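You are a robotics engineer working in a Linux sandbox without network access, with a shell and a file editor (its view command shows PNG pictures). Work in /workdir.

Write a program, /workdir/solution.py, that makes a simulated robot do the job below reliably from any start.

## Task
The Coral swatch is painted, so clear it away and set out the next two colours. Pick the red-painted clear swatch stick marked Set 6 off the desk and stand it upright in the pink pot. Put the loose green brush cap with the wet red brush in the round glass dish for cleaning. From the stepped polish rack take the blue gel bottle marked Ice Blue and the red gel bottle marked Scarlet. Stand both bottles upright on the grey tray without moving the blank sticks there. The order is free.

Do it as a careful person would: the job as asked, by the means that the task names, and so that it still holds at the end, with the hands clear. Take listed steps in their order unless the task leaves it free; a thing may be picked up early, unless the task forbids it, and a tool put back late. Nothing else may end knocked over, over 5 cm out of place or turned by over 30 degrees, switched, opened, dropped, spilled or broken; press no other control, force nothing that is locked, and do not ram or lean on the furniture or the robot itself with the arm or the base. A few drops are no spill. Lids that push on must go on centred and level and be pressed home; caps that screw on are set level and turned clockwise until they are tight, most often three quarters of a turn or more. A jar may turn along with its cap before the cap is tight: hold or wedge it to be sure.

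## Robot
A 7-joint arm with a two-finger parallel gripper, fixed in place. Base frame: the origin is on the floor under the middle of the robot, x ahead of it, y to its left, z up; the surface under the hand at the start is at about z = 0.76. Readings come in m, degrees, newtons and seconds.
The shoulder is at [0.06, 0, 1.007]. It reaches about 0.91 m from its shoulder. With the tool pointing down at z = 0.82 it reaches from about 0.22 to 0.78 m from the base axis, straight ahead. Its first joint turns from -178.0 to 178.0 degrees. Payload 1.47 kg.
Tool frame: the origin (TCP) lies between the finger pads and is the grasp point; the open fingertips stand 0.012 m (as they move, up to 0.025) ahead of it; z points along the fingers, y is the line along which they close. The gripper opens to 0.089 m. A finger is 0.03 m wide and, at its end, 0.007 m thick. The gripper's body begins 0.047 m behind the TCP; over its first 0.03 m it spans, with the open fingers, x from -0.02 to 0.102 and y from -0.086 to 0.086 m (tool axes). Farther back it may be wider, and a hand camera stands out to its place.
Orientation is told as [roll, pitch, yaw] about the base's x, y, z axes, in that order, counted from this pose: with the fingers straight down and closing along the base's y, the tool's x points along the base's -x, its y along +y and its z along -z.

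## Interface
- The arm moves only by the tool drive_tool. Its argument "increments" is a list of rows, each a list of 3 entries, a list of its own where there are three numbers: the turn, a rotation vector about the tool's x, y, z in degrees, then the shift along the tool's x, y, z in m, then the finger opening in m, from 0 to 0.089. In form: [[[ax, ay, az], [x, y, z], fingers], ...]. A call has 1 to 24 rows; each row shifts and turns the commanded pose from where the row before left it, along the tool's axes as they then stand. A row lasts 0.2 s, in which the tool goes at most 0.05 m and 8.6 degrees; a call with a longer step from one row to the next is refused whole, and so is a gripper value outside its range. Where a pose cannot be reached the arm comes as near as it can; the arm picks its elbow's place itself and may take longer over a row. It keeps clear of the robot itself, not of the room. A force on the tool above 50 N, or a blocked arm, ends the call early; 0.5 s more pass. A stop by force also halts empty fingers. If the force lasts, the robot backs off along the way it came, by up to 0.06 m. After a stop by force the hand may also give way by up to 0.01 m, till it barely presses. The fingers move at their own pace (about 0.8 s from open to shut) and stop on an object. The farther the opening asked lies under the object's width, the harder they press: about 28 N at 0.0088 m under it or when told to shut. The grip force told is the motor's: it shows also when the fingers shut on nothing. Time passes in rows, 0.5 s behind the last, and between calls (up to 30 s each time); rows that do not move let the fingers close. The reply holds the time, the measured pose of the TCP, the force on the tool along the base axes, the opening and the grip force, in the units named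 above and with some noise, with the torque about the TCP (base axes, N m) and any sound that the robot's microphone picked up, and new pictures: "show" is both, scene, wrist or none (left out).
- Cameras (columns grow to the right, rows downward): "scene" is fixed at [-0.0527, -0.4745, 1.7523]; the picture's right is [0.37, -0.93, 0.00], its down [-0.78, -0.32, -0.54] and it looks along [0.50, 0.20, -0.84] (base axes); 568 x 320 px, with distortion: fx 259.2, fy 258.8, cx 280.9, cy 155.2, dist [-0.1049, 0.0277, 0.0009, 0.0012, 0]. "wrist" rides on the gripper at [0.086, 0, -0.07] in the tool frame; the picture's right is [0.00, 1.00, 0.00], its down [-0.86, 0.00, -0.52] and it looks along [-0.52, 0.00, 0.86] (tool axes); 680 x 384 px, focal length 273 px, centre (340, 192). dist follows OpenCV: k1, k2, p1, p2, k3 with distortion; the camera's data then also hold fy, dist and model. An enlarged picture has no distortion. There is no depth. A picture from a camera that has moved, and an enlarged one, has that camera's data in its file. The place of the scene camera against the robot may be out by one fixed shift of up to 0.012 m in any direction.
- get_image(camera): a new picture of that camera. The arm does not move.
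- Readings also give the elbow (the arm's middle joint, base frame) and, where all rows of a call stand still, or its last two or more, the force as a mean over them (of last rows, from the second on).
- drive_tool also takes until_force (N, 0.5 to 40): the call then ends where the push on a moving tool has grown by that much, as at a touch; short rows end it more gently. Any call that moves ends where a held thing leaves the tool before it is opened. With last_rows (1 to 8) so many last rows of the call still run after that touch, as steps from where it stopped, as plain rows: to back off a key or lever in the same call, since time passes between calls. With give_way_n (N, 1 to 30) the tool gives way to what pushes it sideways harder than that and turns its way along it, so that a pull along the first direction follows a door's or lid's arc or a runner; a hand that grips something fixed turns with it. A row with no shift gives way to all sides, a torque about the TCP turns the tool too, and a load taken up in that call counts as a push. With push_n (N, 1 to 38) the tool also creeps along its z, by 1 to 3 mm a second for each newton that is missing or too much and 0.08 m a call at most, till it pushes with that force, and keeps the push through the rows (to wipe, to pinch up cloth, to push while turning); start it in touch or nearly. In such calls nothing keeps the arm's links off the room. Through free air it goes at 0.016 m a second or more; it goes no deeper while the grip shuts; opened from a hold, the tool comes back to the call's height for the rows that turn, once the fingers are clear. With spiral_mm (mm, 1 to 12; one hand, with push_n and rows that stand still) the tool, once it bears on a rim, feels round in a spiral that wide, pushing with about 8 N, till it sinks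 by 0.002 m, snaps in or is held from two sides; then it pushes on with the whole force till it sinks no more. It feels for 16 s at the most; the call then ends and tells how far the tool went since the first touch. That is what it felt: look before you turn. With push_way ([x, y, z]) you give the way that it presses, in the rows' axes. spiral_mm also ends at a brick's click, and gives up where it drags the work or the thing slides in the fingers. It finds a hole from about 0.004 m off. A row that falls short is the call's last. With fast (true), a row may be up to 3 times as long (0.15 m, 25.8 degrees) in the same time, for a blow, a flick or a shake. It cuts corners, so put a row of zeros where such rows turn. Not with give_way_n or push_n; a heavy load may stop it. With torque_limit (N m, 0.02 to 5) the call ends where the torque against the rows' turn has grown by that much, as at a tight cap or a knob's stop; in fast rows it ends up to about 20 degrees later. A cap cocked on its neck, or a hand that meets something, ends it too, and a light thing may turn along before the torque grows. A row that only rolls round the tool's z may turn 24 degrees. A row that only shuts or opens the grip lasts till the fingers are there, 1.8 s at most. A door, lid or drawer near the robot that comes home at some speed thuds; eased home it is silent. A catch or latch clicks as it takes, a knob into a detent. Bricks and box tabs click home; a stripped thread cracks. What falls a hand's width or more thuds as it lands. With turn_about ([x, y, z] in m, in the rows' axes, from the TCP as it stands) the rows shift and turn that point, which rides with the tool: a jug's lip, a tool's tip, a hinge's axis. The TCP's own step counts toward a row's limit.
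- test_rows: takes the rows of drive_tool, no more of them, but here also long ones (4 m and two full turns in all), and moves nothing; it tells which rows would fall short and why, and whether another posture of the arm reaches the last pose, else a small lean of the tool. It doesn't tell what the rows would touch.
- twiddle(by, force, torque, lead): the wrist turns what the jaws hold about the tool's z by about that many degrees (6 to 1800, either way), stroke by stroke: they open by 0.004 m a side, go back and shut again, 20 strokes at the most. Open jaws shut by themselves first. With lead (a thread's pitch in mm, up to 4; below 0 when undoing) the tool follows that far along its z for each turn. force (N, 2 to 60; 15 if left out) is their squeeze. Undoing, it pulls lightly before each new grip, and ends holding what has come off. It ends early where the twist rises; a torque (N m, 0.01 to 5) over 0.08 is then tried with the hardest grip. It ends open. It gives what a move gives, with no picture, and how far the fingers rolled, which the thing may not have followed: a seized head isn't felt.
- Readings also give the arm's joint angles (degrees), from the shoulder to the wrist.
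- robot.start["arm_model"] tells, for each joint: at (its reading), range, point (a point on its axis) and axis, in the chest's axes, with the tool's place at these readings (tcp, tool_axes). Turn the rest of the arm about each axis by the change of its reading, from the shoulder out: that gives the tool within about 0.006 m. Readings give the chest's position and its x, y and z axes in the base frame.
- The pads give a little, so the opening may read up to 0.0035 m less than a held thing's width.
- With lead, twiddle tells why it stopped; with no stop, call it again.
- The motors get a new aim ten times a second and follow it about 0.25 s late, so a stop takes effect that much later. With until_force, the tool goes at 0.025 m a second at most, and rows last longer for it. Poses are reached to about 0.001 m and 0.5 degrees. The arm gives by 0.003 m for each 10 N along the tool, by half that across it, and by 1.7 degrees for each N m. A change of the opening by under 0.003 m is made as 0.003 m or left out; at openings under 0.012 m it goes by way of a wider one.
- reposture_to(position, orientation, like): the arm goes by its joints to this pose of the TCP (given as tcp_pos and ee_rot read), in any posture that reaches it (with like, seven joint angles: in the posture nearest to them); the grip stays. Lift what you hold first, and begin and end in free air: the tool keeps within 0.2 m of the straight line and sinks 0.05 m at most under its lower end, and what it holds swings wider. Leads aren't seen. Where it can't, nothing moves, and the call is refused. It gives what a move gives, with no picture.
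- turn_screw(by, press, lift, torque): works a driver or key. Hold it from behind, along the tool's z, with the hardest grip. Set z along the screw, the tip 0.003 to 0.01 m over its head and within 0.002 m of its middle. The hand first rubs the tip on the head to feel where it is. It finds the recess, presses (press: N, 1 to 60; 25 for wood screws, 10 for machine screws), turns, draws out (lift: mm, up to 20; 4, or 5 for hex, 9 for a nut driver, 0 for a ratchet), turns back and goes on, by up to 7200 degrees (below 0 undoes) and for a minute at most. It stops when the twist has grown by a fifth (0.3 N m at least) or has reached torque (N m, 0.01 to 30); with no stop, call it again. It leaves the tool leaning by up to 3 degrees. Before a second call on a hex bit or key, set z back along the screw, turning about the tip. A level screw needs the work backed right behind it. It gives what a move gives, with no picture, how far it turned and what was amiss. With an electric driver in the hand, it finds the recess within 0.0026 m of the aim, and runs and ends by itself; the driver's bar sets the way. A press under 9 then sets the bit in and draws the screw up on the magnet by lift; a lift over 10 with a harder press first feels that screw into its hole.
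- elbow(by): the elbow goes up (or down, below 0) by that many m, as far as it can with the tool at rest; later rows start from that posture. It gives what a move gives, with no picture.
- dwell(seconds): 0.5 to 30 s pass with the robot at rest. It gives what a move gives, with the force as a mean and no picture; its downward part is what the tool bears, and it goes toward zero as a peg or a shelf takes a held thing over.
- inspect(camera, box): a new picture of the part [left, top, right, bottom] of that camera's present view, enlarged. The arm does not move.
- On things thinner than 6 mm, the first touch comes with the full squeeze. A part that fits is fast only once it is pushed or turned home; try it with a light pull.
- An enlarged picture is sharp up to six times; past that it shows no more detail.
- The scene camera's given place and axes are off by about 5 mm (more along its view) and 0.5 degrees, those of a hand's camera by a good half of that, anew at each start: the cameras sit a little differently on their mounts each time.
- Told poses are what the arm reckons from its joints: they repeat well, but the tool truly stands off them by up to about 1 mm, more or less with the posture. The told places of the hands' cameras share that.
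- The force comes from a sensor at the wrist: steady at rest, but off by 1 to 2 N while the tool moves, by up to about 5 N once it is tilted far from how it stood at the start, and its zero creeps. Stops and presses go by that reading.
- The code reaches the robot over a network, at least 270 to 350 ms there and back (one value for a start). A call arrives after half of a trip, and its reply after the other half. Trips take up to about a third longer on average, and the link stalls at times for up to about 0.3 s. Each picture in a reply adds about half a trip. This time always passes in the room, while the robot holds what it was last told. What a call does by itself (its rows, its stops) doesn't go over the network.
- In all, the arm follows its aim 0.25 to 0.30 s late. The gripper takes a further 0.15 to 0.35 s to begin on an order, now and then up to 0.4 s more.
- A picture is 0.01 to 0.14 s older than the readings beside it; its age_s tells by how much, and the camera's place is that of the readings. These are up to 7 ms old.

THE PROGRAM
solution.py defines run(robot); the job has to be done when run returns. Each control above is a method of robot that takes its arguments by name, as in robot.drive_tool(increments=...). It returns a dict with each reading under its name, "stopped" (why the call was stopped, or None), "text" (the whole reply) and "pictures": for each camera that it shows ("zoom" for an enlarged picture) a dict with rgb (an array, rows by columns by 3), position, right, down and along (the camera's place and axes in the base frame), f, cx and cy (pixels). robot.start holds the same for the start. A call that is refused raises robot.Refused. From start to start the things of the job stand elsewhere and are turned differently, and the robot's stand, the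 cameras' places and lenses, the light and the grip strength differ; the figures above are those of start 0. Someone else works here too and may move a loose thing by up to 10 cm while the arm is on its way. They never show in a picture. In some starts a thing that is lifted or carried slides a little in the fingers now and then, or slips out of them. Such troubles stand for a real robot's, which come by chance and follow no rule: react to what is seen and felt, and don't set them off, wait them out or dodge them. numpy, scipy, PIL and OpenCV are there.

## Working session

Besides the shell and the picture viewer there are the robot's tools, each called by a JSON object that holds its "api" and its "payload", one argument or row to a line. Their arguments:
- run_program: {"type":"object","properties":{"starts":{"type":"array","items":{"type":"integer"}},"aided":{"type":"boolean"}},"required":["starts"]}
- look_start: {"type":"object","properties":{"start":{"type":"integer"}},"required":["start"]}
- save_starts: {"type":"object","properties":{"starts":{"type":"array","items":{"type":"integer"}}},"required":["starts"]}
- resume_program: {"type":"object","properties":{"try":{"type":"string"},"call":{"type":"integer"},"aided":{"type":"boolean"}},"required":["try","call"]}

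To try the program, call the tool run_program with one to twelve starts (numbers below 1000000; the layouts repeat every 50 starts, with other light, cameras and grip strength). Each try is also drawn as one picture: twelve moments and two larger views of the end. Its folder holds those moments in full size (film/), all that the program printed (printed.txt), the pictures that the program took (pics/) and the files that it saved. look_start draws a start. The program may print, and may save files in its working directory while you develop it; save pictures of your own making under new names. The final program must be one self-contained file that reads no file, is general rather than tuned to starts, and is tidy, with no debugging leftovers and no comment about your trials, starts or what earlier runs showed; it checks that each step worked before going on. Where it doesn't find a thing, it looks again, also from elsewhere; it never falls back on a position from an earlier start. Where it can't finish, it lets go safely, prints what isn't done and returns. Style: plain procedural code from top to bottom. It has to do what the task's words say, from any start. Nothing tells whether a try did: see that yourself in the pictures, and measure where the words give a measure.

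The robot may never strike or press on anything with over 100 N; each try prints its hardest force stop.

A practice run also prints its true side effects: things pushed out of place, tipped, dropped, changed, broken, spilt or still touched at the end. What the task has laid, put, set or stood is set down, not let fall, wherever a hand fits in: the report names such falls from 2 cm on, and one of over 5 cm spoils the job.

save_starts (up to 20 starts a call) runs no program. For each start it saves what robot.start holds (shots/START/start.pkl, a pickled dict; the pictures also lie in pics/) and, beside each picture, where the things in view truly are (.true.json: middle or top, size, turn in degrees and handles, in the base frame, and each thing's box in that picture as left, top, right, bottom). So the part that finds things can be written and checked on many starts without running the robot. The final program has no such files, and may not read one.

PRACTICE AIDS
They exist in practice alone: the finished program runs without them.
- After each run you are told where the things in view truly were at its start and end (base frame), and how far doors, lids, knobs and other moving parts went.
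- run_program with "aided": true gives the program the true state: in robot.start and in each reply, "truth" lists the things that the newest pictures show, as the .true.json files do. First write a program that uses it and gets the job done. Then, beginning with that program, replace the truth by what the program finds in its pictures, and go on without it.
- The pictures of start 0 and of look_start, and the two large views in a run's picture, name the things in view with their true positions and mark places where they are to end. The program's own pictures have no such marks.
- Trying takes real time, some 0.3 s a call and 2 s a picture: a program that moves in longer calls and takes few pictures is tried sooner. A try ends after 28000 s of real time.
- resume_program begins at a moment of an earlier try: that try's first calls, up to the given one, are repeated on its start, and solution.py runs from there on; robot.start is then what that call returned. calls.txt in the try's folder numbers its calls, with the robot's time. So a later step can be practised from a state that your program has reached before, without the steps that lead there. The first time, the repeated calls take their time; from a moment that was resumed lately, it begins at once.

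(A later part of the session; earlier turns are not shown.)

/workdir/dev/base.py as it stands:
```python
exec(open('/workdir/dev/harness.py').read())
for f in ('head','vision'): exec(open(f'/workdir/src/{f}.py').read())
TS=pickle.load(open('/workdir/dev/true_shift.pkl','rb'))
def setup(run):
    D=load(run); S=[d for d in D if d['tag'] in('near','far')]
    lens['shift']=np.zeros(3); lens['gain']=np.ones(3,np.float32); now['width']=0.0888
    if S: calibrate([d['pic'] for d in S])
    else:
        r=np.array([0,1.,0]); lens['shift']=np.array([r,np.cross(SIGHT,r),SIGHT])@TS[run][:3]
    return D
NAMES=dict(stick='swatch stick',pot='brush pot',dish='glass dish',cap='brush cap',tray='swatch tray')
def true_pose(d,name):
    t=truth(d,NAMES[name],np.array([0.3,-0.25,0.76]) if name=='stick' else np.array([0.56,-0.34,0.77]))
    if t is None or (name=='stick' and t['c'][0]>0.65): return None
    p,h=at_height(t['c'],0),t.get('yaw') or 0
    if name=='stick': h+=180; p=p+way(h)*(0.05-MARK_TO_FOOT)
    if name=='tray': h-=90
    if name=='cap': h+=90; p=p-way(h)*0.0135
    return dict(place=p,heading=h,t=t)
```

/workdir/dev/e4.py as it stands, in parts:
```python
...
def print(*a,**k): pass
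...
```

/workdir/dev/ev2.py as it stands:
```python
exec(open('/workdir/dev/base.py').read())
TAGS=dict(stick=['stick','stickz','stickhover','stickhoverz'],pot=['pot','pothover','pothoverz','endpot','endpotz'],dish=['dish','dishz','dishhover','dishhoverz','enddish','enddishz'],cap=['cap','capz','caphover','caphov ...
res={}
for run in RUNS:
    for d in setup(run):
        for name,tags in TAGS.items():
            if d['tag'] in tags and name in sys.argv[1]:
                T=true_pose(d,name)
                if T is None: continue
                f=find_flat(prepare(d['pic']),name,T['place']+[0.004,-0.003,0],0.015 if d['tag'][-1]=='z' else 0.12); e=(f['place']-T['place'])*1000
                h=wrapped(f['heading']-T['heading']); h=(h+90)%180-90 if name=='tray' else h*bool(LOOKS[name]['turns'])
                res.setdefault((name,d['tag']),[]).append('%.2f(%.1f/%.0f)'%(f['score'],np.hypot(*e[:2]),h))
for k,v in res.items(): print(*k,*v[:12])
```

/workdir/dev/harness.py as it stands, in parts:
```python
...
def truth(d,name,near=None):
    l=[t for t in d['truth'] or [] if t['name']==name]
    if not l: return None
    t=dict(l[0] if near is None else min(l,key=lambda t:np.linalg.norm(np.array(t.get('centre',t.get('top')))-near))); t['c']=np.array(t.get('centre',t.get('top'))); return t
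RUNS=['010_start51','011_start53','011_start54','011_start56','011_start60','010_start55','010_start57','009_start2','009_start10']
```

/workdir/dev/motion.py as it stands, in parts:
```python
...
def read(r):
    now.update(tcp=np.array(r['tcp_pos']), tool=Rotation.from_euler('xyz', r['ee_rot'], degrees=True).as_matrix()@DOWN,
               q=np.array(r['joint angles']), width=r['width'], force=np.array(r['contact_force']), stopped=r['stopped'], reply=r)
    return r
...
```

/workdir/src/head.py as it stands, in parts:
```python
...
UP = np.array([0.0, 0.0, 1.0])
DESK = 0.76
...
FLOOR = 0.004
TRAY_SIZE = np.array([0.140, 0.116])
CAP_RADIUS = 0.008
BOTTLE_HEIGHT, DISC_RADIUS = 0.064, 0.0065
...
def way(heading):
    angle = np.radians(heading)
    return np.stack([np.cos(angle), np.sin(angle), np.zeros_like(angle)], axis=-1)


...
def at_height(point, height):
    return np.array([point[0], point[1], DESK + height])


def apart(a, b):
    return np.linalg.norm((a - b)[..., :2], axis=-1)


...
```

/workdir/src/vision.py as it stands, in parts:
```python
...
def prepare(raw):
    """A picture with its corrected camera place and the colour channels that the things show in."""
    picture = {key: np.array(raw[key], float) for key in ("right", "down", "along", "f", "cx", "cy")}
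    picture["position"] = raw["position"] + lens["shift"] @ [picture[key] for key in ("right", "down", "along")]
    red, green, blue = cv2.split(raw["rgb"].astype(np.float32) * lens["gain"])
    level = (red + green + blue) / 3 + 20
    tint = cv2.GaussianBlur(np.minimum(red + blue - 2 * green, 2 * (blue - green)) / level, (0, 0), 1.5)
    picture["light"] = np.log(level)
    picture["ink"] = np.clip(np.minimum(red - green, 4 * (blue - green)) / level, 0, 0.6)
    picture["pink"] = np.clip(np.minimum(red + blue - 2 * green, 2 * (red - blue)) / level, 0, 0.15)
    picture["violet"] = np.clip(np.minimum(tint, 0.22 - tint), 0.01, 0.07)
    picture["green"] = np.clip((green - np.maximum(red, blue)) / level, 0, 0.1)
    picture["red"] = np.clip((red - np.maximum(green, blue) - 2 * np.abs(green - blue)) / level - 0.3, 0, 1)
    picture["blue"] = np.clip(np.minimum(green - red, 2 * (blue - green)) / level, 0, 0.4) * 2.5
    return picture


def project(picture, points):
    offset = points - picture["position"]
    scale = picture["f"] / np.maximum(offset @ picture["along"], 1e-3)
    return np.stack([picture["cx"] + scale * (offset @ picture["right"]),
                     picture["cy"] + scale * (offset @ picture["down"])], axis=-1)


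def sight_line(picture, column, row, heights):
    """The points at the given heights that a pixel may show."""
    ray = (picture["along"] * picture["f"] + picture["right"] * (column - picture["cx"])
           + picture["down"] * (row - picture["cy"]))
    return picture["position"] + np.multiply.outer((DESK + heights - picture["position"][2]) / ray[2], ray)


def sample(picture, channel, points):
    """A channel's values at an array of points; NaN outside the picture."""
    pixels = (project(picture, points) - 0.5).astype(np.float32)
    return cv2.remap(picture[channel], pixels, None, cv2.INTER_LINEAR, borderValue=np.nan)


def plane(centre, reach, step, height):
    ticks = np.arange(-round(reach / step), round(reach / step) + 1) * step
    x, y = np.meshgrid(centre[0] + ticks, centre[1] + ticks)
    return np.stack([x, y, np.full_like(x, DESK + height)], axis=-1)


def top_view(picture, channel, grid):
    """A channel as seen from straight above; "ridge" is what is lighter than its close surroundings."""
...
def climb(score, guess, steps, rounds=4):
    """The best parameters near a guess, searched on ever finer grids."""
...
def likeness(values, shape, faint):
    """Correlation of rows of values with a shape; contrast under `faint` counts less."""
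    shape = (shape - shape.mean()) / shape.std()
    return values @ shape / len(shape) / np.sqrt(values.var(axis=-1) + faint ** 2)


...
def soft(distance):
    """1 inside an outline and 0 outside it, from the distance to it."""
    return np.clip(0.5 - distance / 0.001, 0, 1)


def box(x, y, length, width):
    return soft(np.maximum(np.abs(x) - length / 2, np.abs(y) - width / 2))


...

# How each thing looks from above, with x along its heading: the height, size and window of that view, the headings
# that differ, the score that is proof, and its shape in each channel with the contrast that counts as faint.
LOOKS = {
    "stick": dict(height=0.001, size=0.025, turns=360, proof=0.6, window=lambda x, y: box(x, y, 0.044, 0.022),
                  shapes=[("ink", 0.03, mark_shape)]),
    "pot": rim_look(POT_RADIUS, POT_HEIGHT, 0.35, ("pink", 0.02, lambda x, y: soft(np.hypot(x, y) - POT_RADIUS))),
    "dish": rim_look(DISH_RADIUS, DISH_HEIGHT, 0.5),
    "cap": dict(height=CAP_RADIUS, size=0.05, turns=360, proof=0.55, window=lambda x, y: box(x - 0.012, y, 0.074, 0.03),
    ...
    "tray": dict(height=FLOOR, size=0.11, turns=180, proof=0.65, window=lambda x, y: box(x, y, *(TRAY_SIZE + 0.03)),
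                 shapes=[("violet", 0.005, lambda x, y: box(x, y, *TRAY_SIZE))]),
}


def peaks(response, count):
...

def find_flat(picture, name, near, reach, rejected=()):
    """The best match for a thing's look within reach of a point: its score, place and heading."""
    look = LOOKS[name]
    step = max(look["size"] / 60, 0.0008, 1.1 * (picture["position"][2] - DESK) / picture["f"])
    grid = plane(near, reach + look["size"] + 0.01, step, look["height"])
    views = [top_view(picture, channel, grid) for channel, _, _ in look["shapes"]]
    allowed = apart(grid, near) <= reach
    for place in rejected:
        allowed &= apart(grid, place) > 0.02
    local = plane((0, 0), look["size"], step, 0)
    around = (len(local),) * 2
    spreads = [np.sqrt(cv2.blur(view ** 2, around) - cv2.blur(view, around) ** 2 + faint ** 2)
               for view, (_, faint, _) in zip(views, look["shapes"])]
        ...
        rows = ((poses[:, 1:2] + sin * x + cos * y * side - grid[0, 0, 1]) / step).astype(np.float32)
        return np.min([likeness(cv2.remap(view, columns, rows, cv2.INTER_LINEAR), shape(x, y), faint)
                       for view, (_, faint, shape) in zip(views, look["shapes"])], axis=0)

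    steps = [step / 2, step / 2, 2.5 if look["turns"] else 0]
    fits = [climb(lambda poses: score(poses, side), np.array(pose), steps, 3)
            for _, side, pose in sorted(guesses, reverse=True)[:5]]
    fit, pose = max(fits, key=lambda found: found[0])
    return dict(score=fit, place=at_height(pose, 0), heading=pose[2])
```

View /workdir/dev/a.png

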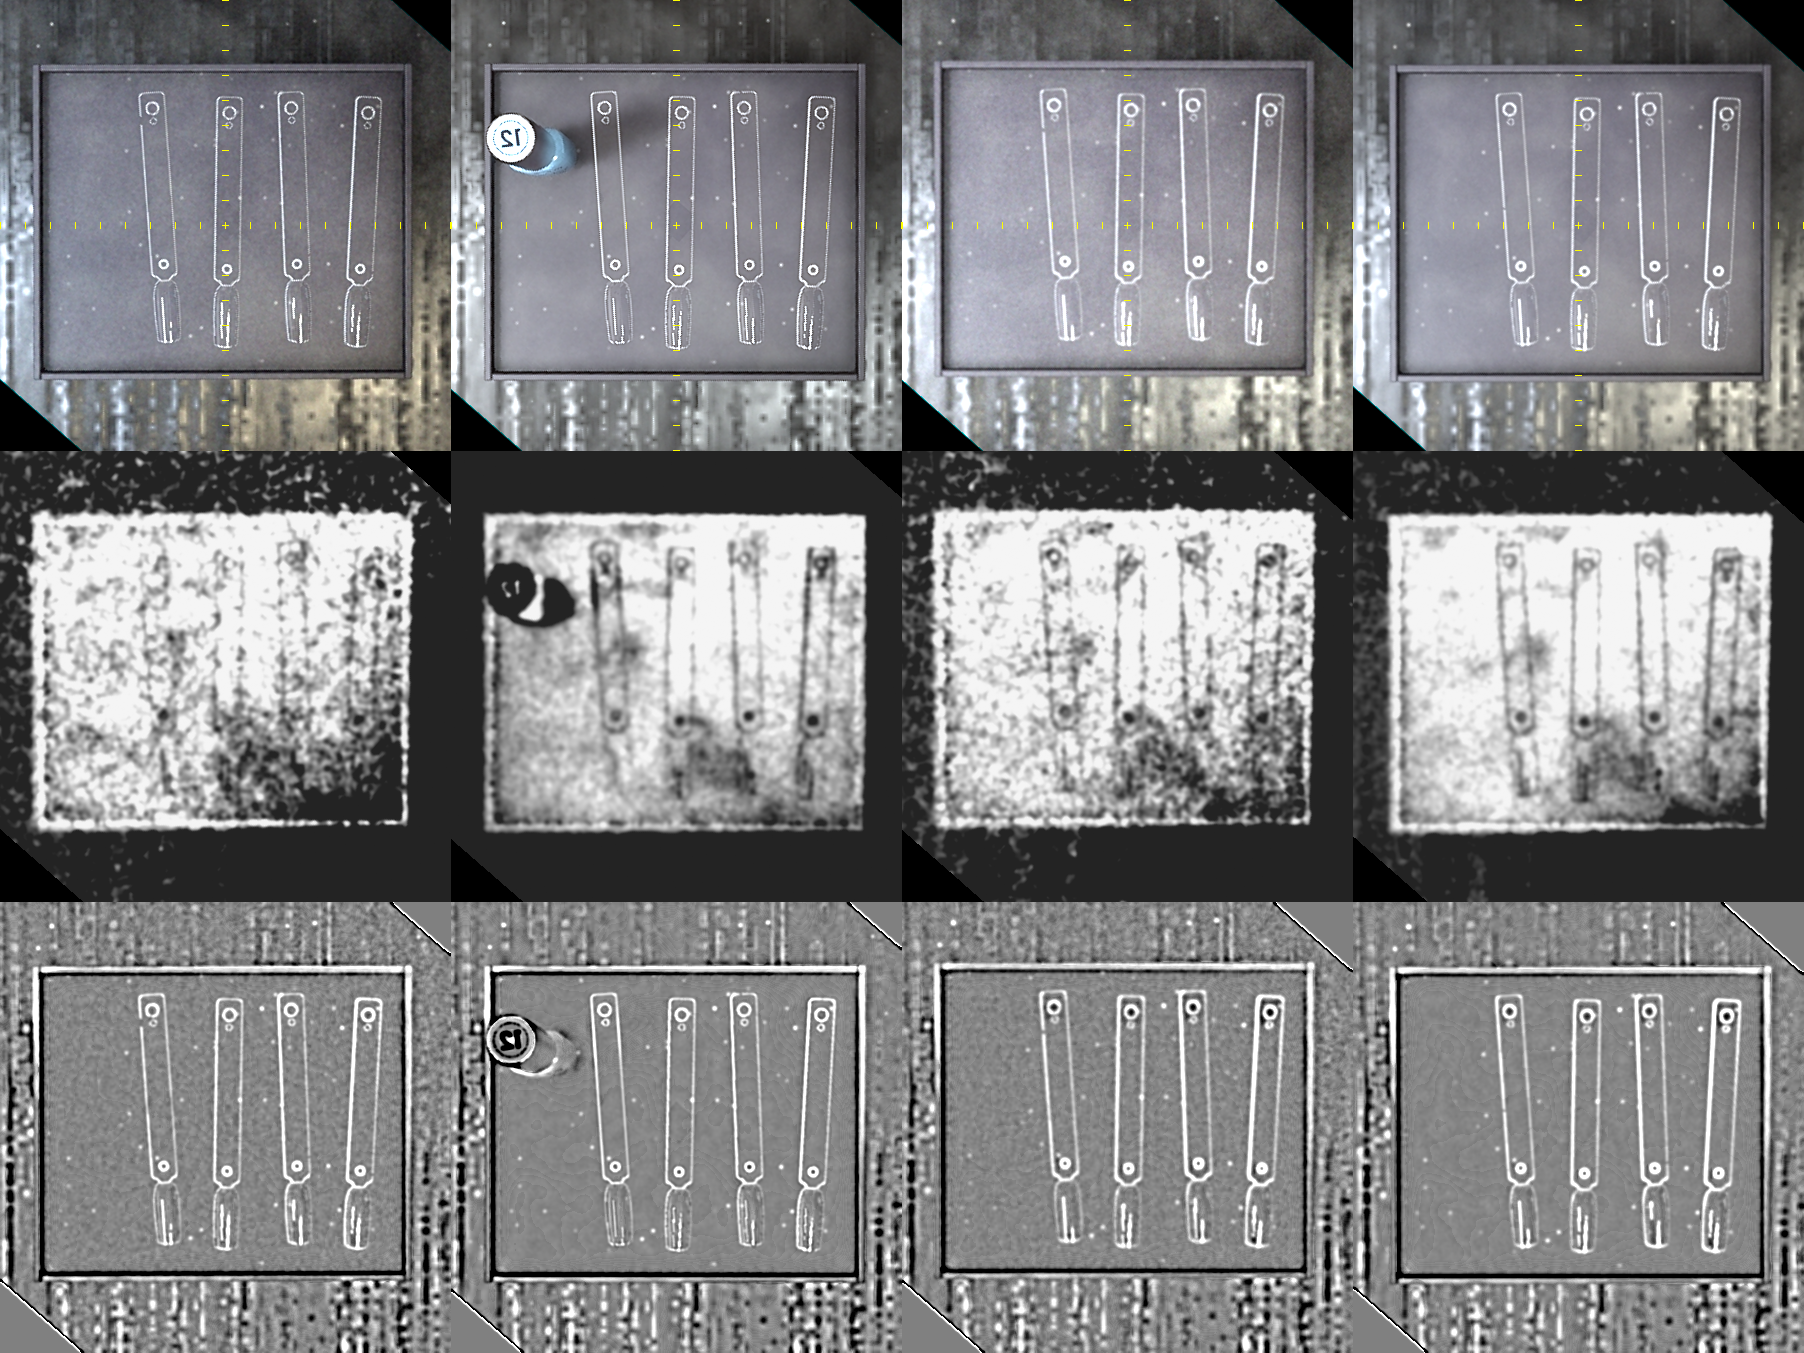

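```bash
cd /workdir; sed -i 's/TRAY_SIZE = np.array(\[0.140, 0.116\])/TRAY_SIZE = np.array([0.150, 0.125])/' src/head.py
python - <<'E'
s=open('src/vision.py').read()
s=s.replace('''    picture["violet"] = np.clip(np.minimum(tint, 0.22 - tint), 0.01, 0.07)''','''    picture["violet"] = np.clip(np.minimum(tint, 0.22 - tint), 0.01, 0.05)''')
s=s.replace('''    picture["blue"] = np.clip(np.minimum(green - red, 2 * (blue - green)) / level, 0, 0.4) * 2.5
''','''    picture["blue"] = np.clip(np.minimum(green - red, 2 * (blue - green)) / level - 0.08, 0, 0.3) * 4
    picture["warmth"] = red - blue
''')
s=s.replace('''# How each thing looks''','''def disc_look(colour):
    return dict(height=0.085, size=0.01, turns=0, proof=0.75, window=lambda x, y: np.abs(np.hypot(x, y) - 0.0065) < 0.003,
                shapes=[(colour, 0.15, lambda x, y: soft(np.hypot(x, y) - DISC_RADIUS))])


# How each thing looks''')
s=s.replace('''*TRAY_SIZE))]),
}''','''*TRAY_SIZE))]),
    "blue": disc_look("blue"),
    "red": disc_look("red"),
}''')
s=s.replace('def find_flat(picture, name, near, reach, rejected=()):','def find_flat(picture, name, near, reach, rejected=()):')
s=s.replace('''    grid = plane(near, reach + look["size"] + 0.01, step, look["height"])''','''    grid = plane(near, reach + look["size"] + 0.01, step, near[2] - DESK)''')
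s=s.replace('''place=at_height(pose, 0), heading''','''place=np.array([*pose[:2], near[2]]), heading''')
s+='''def fit_disc(picture, colour, guess):
    """The middle of the colour disc on a bottle's cap in space; its size in the picture gives its distance."""
    radii = np.repeat(np.linspace(-0.0009, 0.0009, 7), 48) + DISC_RADIUS
    circles = way(np.tile(np.arange(0, 360, 7.5), 7)) * radii[:, None]
    edge = np.tanh((radii - DISC_RADIUS) / 0.0003) * (1 if colour == "blue" else -1)
    axes = np.array([picture["right"], picture["down"], guess - picture["position"]])

    def score(moves):
        values = np.nan_to_num(sample(picture, "warmth", (guess + moves @ axes)[:, None] + circles))
        return likeness(values, edge, 5)

    fit, move = climb(score, np.zeros(3), [0.0003, 0.0003, 0.06], 6)
    return fit, guess + move @ axes


def free_spots(picture, tray):
    """Points on the tray's floor, each with its distance from the rim and from all that lies there."""
    step = 0.0005
    grid = plane(tray["place"], LOOKS["tray"]["size"], step, FLOOR)
    light = np.clip(top_view(picture, "light", grid) * 45, 0, 255).astype(np.uint8)
    detail = cv2.GaussianBlur(light.astype(np.float32), (0, 0), 1) - cv2.medianBlur(light, 13)
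    _, labels, stats, _ = cv2.connectedComponentsWithStats((np.abs(detail) > 3).astype(np.uint8))
    lines = (labels > 0) & (stats[:, 2:4].max(axis=1) * step > 0.005)[labels]
    offset = grid - tray["place"]
    floor = box(offset @ way(tray["heading"]), offset @ way(tray["heading"] + 90), *(TRAY_SIZE - 0.006)) > 0.5
    return grid[floor], ndimage.distance_transform_edt(floor & ~lines)[floor] * step


'''
open('src/vision.py','w').write(s)
s=open('dev/base.py').read()
s=s.replace("    return dict(place=p,","    return dict(place=at_height(p,LOOKS[name]['height']),")
s+='''
def true_disc(d,name):
    l=[t for t in d['truth'] if t['name']=='gel polish bottle']
    ref=np.array([0.84,0.179,0.785] if name=='blue' else [0.908,0.138,0.817])
    if 'done' in d['tag'] or 'tray' in d['tag']: ref=np.array([0.53,-0.595+(-0.027 if name=='blue' else 0.027),0.783])
    t=truth(d,'gel polish bottle',ref)
    return None if t is None or np.linalg.norm(t['c']-ref)>0.02 else t['c']+UP*0.044
'''
open('dev/base.py','w').write(s)
E
python dev/ev2.py tray
cat > dev/ev3.py <<'E'
exec(open('/workdir/dev/base.py').read())
res={}
for run in RUNS[:7]:
    for d in setup(run):
        pic=prepare(d['pic'])
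        if d['tag']=='trayz':
            T=true_pose(d,'tray'); f=find_flat(pic,'tray',T['place'],0.02); P,c=free_spots(pic,f); ok=c>0.018
            r=apart(P[ok],np.array([0.06,0,0])); res.setdefault('spots',[]).append('%.0f %s %s'%(c.max()*1000,P[ok][r.argmax()][:2].round(3),P[ok][r.argmin()][:2].round(3)))
        for name in('blue','red'):
            T=true_disc(d,name)
            if d['tag'] in('far','near',name+'far','endtray'):
                f=find_flat(pic,name,sight_line(pic,340,170,0.085),0.36); e=np.linalg.norm(project(pic,f['place'])-project(pic,T)) if T is not None else 999
                res.setdefault((name,d['tag']),[]).append('%.2f(%s)'%(f['score'],'%.0f'%e if e<8 else 'X%.2f,%.2f'%tuple(f['place'][:2])))
            if d['tag'] in(name+'farz',name+'hoverz',name+'donez','endtrayz',name+'hover',name+'at') and T is not None:
                g=T+(T-pic['position'])*0.06*(1 if run[-1] in '146' else -1); f=find_flat(pic,name,g,0.01); s,p=fit_disc(pic,name,f['place'])
                res.setdefault((name,d['tag']),[]).append('%.2f %.2f%s'%(f['score'],s,((p-T)*1000).round(1)))
for k,v in res.items(): print(k,*v[:21])
E
python dev/ev3.py
```

```text
tray tray 0.81(3.4/-1) 0.75(4.3/-1) 0.90(3.2/-0) 0.87(2.6/0) 0.84(3.5/-1) 0.79(3.8/0) 0.85(2.9/-1) 0.81(3.1/-1) 0.83(4.8/0) 0.79(5.8/0) 0.71(3.2/-1) 0.66(2.4/0)
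tray trayz 0.82(3.2/0) 0.79(3.2/0) 0.91(2.0/0) 0.87(2.0/0) 0.86(2.2/0) 0.83(2.4/0) 0.87(2.0/-0) 0.83(2.3/0) 0.86(4.4/0) 0.83(4.5/0) 0.73(2.4/0) 0.69(2.3/0)
tray bluetrayhover 0.40(4.5/2) 0.55(30.8/79) 0.48(6.0/2) 0.49(31.7/79) 0.48(5.8/2) 0.40(5.4/1) 0.41(29.2/82)
tray endtrayz 0.80(3.3/0) 0.85(2.0/0) 0.81(2.1/0) 0.82(2.1/0) 0.81(4.3/0)
('blue', 'near') 0.07(X0.07,-0.15) 0.24(X0.63,-0.09) 0.34(X0.50,0.37) 0.13(X0.62,0.04) 0.00(X-0.06,-0.35) 0.22(X0.64,-0.09) 0.20(X0.50,0.37) 0.16(X0.63,0.04) 0.01(X-0.08,-0.20) 0.16(X0.63,-0.09) 0.24(X0.51,0.34) 0.02(X0.62,0.04) 0.00(X0.28,-0.35) 0.04(X0.64,-0.09) 0.23(X0.50,0.36) 0.01(X0.07,0.20) 0.00(X0.54,-0.23) 0.02(X0.64,-0.07) 0.26(X0.51,0.36) 0.00(X0.21,0.11) 0.00(X0.56,-0.31)
('red', 'near') 0.41(X0.47,-0.28) 0.46(X0.61,-0.14) 0.45(X0.51,-0.21) 0.13(X0.59,-0.02) 0.27(X0.50,-0.34) 0.47(X0.61,-0.13) 0.29(X0.55,-0.24) 0.29(X0.59,-0.02) 0.40(X0.44,-0.21) 0.42(X0.60,-0.11) 0.42(X0.48,-0.15) 0.00(X0.37,-0.11) 0.27(X0.49,-0.33) 0.43(X0.61,-0.11) 0.29(X0.55,-0.24) 0.00(X0.51,0.25) 0.40(X0.49,-0.26) 0.43(X0.60,-0.12) 0.44(X0.54,-0.19) 0.00(X0.51,0.29) 0.25(X0.49,-0.33)
('blue', 'far') 0.59(2) 0.58(3) 0.29(X0.76,-0.57) 0.64(2) 0.61(1) 0.07(X0.73,-0.56) 0.59(2) 0.57(1) 0.24(X0.75,-0.58) 0.61(2) 0.59(1) 0.25(X0.76,-0.59) 0.55(4) 0.62(4) 0.26(X0.73,-0.57) 0.58(1) 0.61(2) 0.20(X0.75,-0.58) 0.54(1) 0.59(1) 0.24(X0.75,-0.57)
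('red', 'far') 0.82(3) 0.50(X0.89,0.11) 0.26(X0.61,-0.18) 0.87(3) 0.64(X0.55,-0.38) 0.49(X0.52,-0.42) 0.77(3) 0.55(X0.89,0.11) 0.12(X0.54,-0.35) 0.75(3) 0.51(X0.89,0.11) 0.33(X0.61,-0.17) 0.71(4) 0.53(X0.89,0.11) 0.42(X0.61,-0.17) 0.76(1) 0.55(X0.89,0.11) 0.33(X0.52,-0.47) 0.85(2) 0.56(X0.53,-0.40) 0.35(X0.50,-0.44)
spots 22 [ 0.527 -0.637] [ 0.526 -0.556] 22 [ 0.53 -0.6 ] [ 0.526 -0.556] 22 [ 0.528 -0.638] [ 0.526 -0.556] 22 [ 0.531 -0.597] [ 0.526 -0.556] 22 [ 0.528 -0.637] [ 0.527 -0.556] 22 [ 0.531 -0.599] [ 0.527 -0.556] 22 [ 0.529 -0.637] [ 0.528 -0.555] 22 [ 0.532 -0.596] [ 0.528 -0.556] 22 [ 0.527 -0.639] [ 0.526 -0.558] 22 [ 0.53  -0.597] [ 0.526 -0.558]
('blue', 'bluefar') 0.50(2) 0.62(2) 0.66(1) 0.64(2) 0.65(4)
('blue', 'bluefarz') 0.74 0.92[-3.  -2.5  5.9] 0.76 0.96[ 0.1 -0.2  3.7] 0.78 0.95[-1.9 -0.4  6.9] 0.77 0.94[-1.5 -0.9  7.6] 0.78 0.95[-0.2 -3.9  5.3]
('blue', 'bluehover') 0.69 0.89[-2.  -1.3  5.8] 0.70 0.93[ 0.  -0.2  2.1] 0.78 0.92[-0.4 -0.2  4.3] 0.77 0.91[-0.2 -0.3  6.3] 0.73 0.92[ 0.5 -3.   3.5]
('blue', 'bluehoverz') 0.70 0.93[-0.6 -1.1  1.2] 0.72 0.96[ 0.4 -0.   0.9] 0.77 0.96[0.4 0.1 1.7] 0.77 0.96[1.1 0.  2.3] 0.76 0.97[ 1.4 -2.8  0.7]
('blue', 'blueat') 0.72 0.91[-0.8 -0.8  1.5] 0.71 0.95[-0.1 -0.1  1.7] 0.79 0.95[ 0.4 -0.   2.3] 0.78 0.94[1.3 0.3 2.7] 0.69 0.94[ 1.1 -2.3  0.6]
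('blue', 'bluedonez') 0.80 0.98[-0.9 -0.8  0.2] 0.59 0.97[-0.4 -1.2  1.8] 0.77 0.97[ 0.2 -0.3  2.4] 0.78 0.98[ 0.8 -0.1  2.5] 0.63 0.98[-2.  -2.9  2.4]
('red', 'redfar') 0.86(1) 0.90(2) 0.83(2) 0.85(3) 0.78(4)
('red', 'redfarz') 0.90 0.98[ 2.7 -1.  -4.4] 0.87 0.99[ 3.7  0.3 -2.3] 0.91 0.98[ 5.6  0.9 -6.1] 0.92 0.98[ 7.3  0.8 -6.4] 0.75 0.97[ 7.1 -2.7 -7.5]
('red', 'redhover') 0.85 0.92[ 1.6 -0.8 -3.6] 0.84 0.95[ 1.6  0.1 -1.9] 0.86 0.93[ 2.5 -0.1 -3.1] 0.88 0.93[ 3.6  0.2 -3.5] 0.70 0.93[ 3.8 -2.4 -6.1]
('red', 'redhoverz') 0.84 0.92[ 0.8 -0.8 -1.2] 0.86 0.93[0.9 0.2 0.1] 0.85 0.92[ 1.5 -0.1 -0.3] 0.87 0.91[ 2.4  0.2 -0.4] 0.77 0.93[ 2.4 -2.4 -2. ]
('red', 'redat') 0.86 0.93[ 0.4 -0.6 -0.1] 0.84 0.97[ 0.6 -0.  -0.2] 0.88 0.95[ 1.2  0.1 -0.4] 0.90 0.96[ 2.1  0.4 -0.4] 0.75 0.95[ 1.8 -2.3 -1.5]
('red', 'reddonez') 0.89 0.99[ 0.2 -1.5 -6.1] 0.78 0.99[ 1.5 -1.7 -6.4] 0.90 0.99[ 2.2 -2.  -6.3] 0.89 0.99[ 1.5 -2.  -7.7] 0.71 0.99[-0.7 -4.6 -8.5]
('blue', 'endtray') 0.63(3) 0.60(2) 0.59(2) 0.61(1) 0.62(4)
('red', 'endtray') 0.54(2) 0.70(1) 0.54(1) 0.54(1) 0.53(4)
('blue', 'endtrayz') 0.82 0.97[-1.  -1.1  2.7] 0.70 0.97[-1.2 -1.7  0.4] 0.79 0.97[-0.3 -0.8  2.9] 0.80 0.97[ 1.2 -0.4  2.8] 0.71 0.97[-1.2 -2.3  1.8]
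('red', 'endtrayz') 0.80 0.99[-1.9 -0.4 -4.8] 0.76 0.99[-1.4 -0.4 -3.2] 0.81 0.99[-1.  -0.8 -4.1] 0.82 0.99[-0.9 -0.3 -4.7] 0.68 0.99[-3.  -1.8 -7. ]
```

```bash
cd /workdir; cat > dev/ev4.py <<'E'
exec(open('/workdir/dev/base.py').read())
for run in RUNS:
    for d in setup(run):
        pic=prepare(d['pic'])
        for name in('blue','red'):
            if d['tag'] in(name+'heldz',name+'trayhoverz',name+'at'):
                g=d['tcp']+d['tool']@[0,0,0.012]+UP*0.008; f=find_flat(pic,name,g,0.02); s,p=fit_disc(pic,name,f['place'])
                t=truth(d,'gel polish bottle',d['tcp']); T=t['c']+UP*0.044
                print(run,d['tag'],'%.2f %.2f'%(f['score'],s),'seen in tool',(d['tool'].T@(p-d['tcp'])*1000).round(1),'true',(d['tool'].T@(T-d['tcp'])*1000).round(1),t['tilt'],d['width'])
E
python dev/ev4.py | grep -v "start5[146]"
```

```text
011_start53 blueat 0.78 0.95 seen in tool [10.2  1.1  4.4] true [8.9 1.1 5.5] 0 0.0324
011_start53 blueheldz 0.71 0.89 seen in tool [ 9.4 -0.5  5.8] true [ 8.5 -0.   5.8] 0 0.0152
011_start53 bluetrayhoverz 0.73 0.92 seen in tool [9.7 0.1 6. ] true [8.6 0.1 5.1] 0 0.0152
011_start53 redat 0.91 0.97 seen in tool [8.  1.3 7.1] true [7.8 1.2 6.4] 0 0.0316
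011_start53 redheldz 0.75 0.77 seen in tool [9.  0.2 6.2] true [8.2 0.2 7. ] 0 0.0164
011_start53 redtrayhoverz 0.89 0.93 seen in tool [8.5 0.4 7.5] true [ 8.8 -0.3  6.1] 0 0.0164
011_start60 blueat 0.77 0.94 seen in tool [8.2 1.8 6.1] true [ 7.3 -0.7  6. ] 0 0.0323
011_start60 blueheldz 0.70 0.84 seen in tool [8.6 0.6 6. ] true [ 8.8 -2.   4.9] 0 0.0151
011_start60 bluetrayhoverz 0.77 0.88 seen in tool [8.1 0.4 6.3] true [ 7.2 -1.8  5.3] 0 0.0151
011_start60 redat 0.84 0.95 seen in tool [6.4 2.2 8.5] true [ 7.  -0.4  6.3] 0 0.0315
011_start60 redheldz 0.59 0.71 seen in tool [8.7 0.7 6.6] true [ 8.5 -2.2  6. ] 0 0.0164
011_start60 redtrayhoverz 0.87 0.92 seen in tool [ 7.4 -0.2  8.2] true [ 6.7 -2.   5.9] 0 0.0164
009_start2 blueat 0.73 0.92 seen in tool [9.  0.2 6.7] true [ 7.8 -0.   5.8] 0 0.032
009_start2 blueheldz 0.63 0.82 seen in tool [7. 0. 9.] true [ 7.9 -0.2  6.6] 0 0.0152
009_start2 bluetrayhoverz 0.73 0.84 seen in tool [ 7.4 -0.7  8.9] true [8.  0.3 6.1] 0 0.0152
009_start2 redat 0.88 0.96 seen in tool [8.  2.2 9.9] true [8.8 2.1 6.4] 0 0.032
009_start2 redheldz 0.72 0.75 seen in tool [ 9.7 -0.1  8.8] true [9.3 0.5 6.5] 0 0.0163
009_start2 redtrayhoverz 0.88 0.93 seen in tool [ 7.9 -0.8 10.8] true [ 8.6 -0.5  7.4] 0 0.0163
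009_start10 blueat 0.71 0.95 seen in tool [8.9 1.  3.9] true [7.3 0.8 6.7] 0 0.0319
009_start10 blueheldz 0.09 0.18 seen in tool [  6.5   3.7 -11.6] true [-7.   0.9 21.9] 0 0.0152
009_start10 bluetrayhoverz 0.24 0.38 seen in tool [0.6 1.5 4.6] true [-7.1  0.7 21. ] 0 0.0152
009_start10 redat 0.91 0.96 seen in tool [8.9 0.4 5. ] true [8.  0.4 6.5] 0 0.0319
009_start10 redheldz 0.15 0.34 seen in tool [-13.6   2.1  14. ] true [-5.   0.6 16.1] 1 0.0163
009_start10 redtrayhoverz 0.35 0.84 seen in tool [-4.4  1.  15.1] true [-6.2  0.3 17.2] 0 0.0163
```

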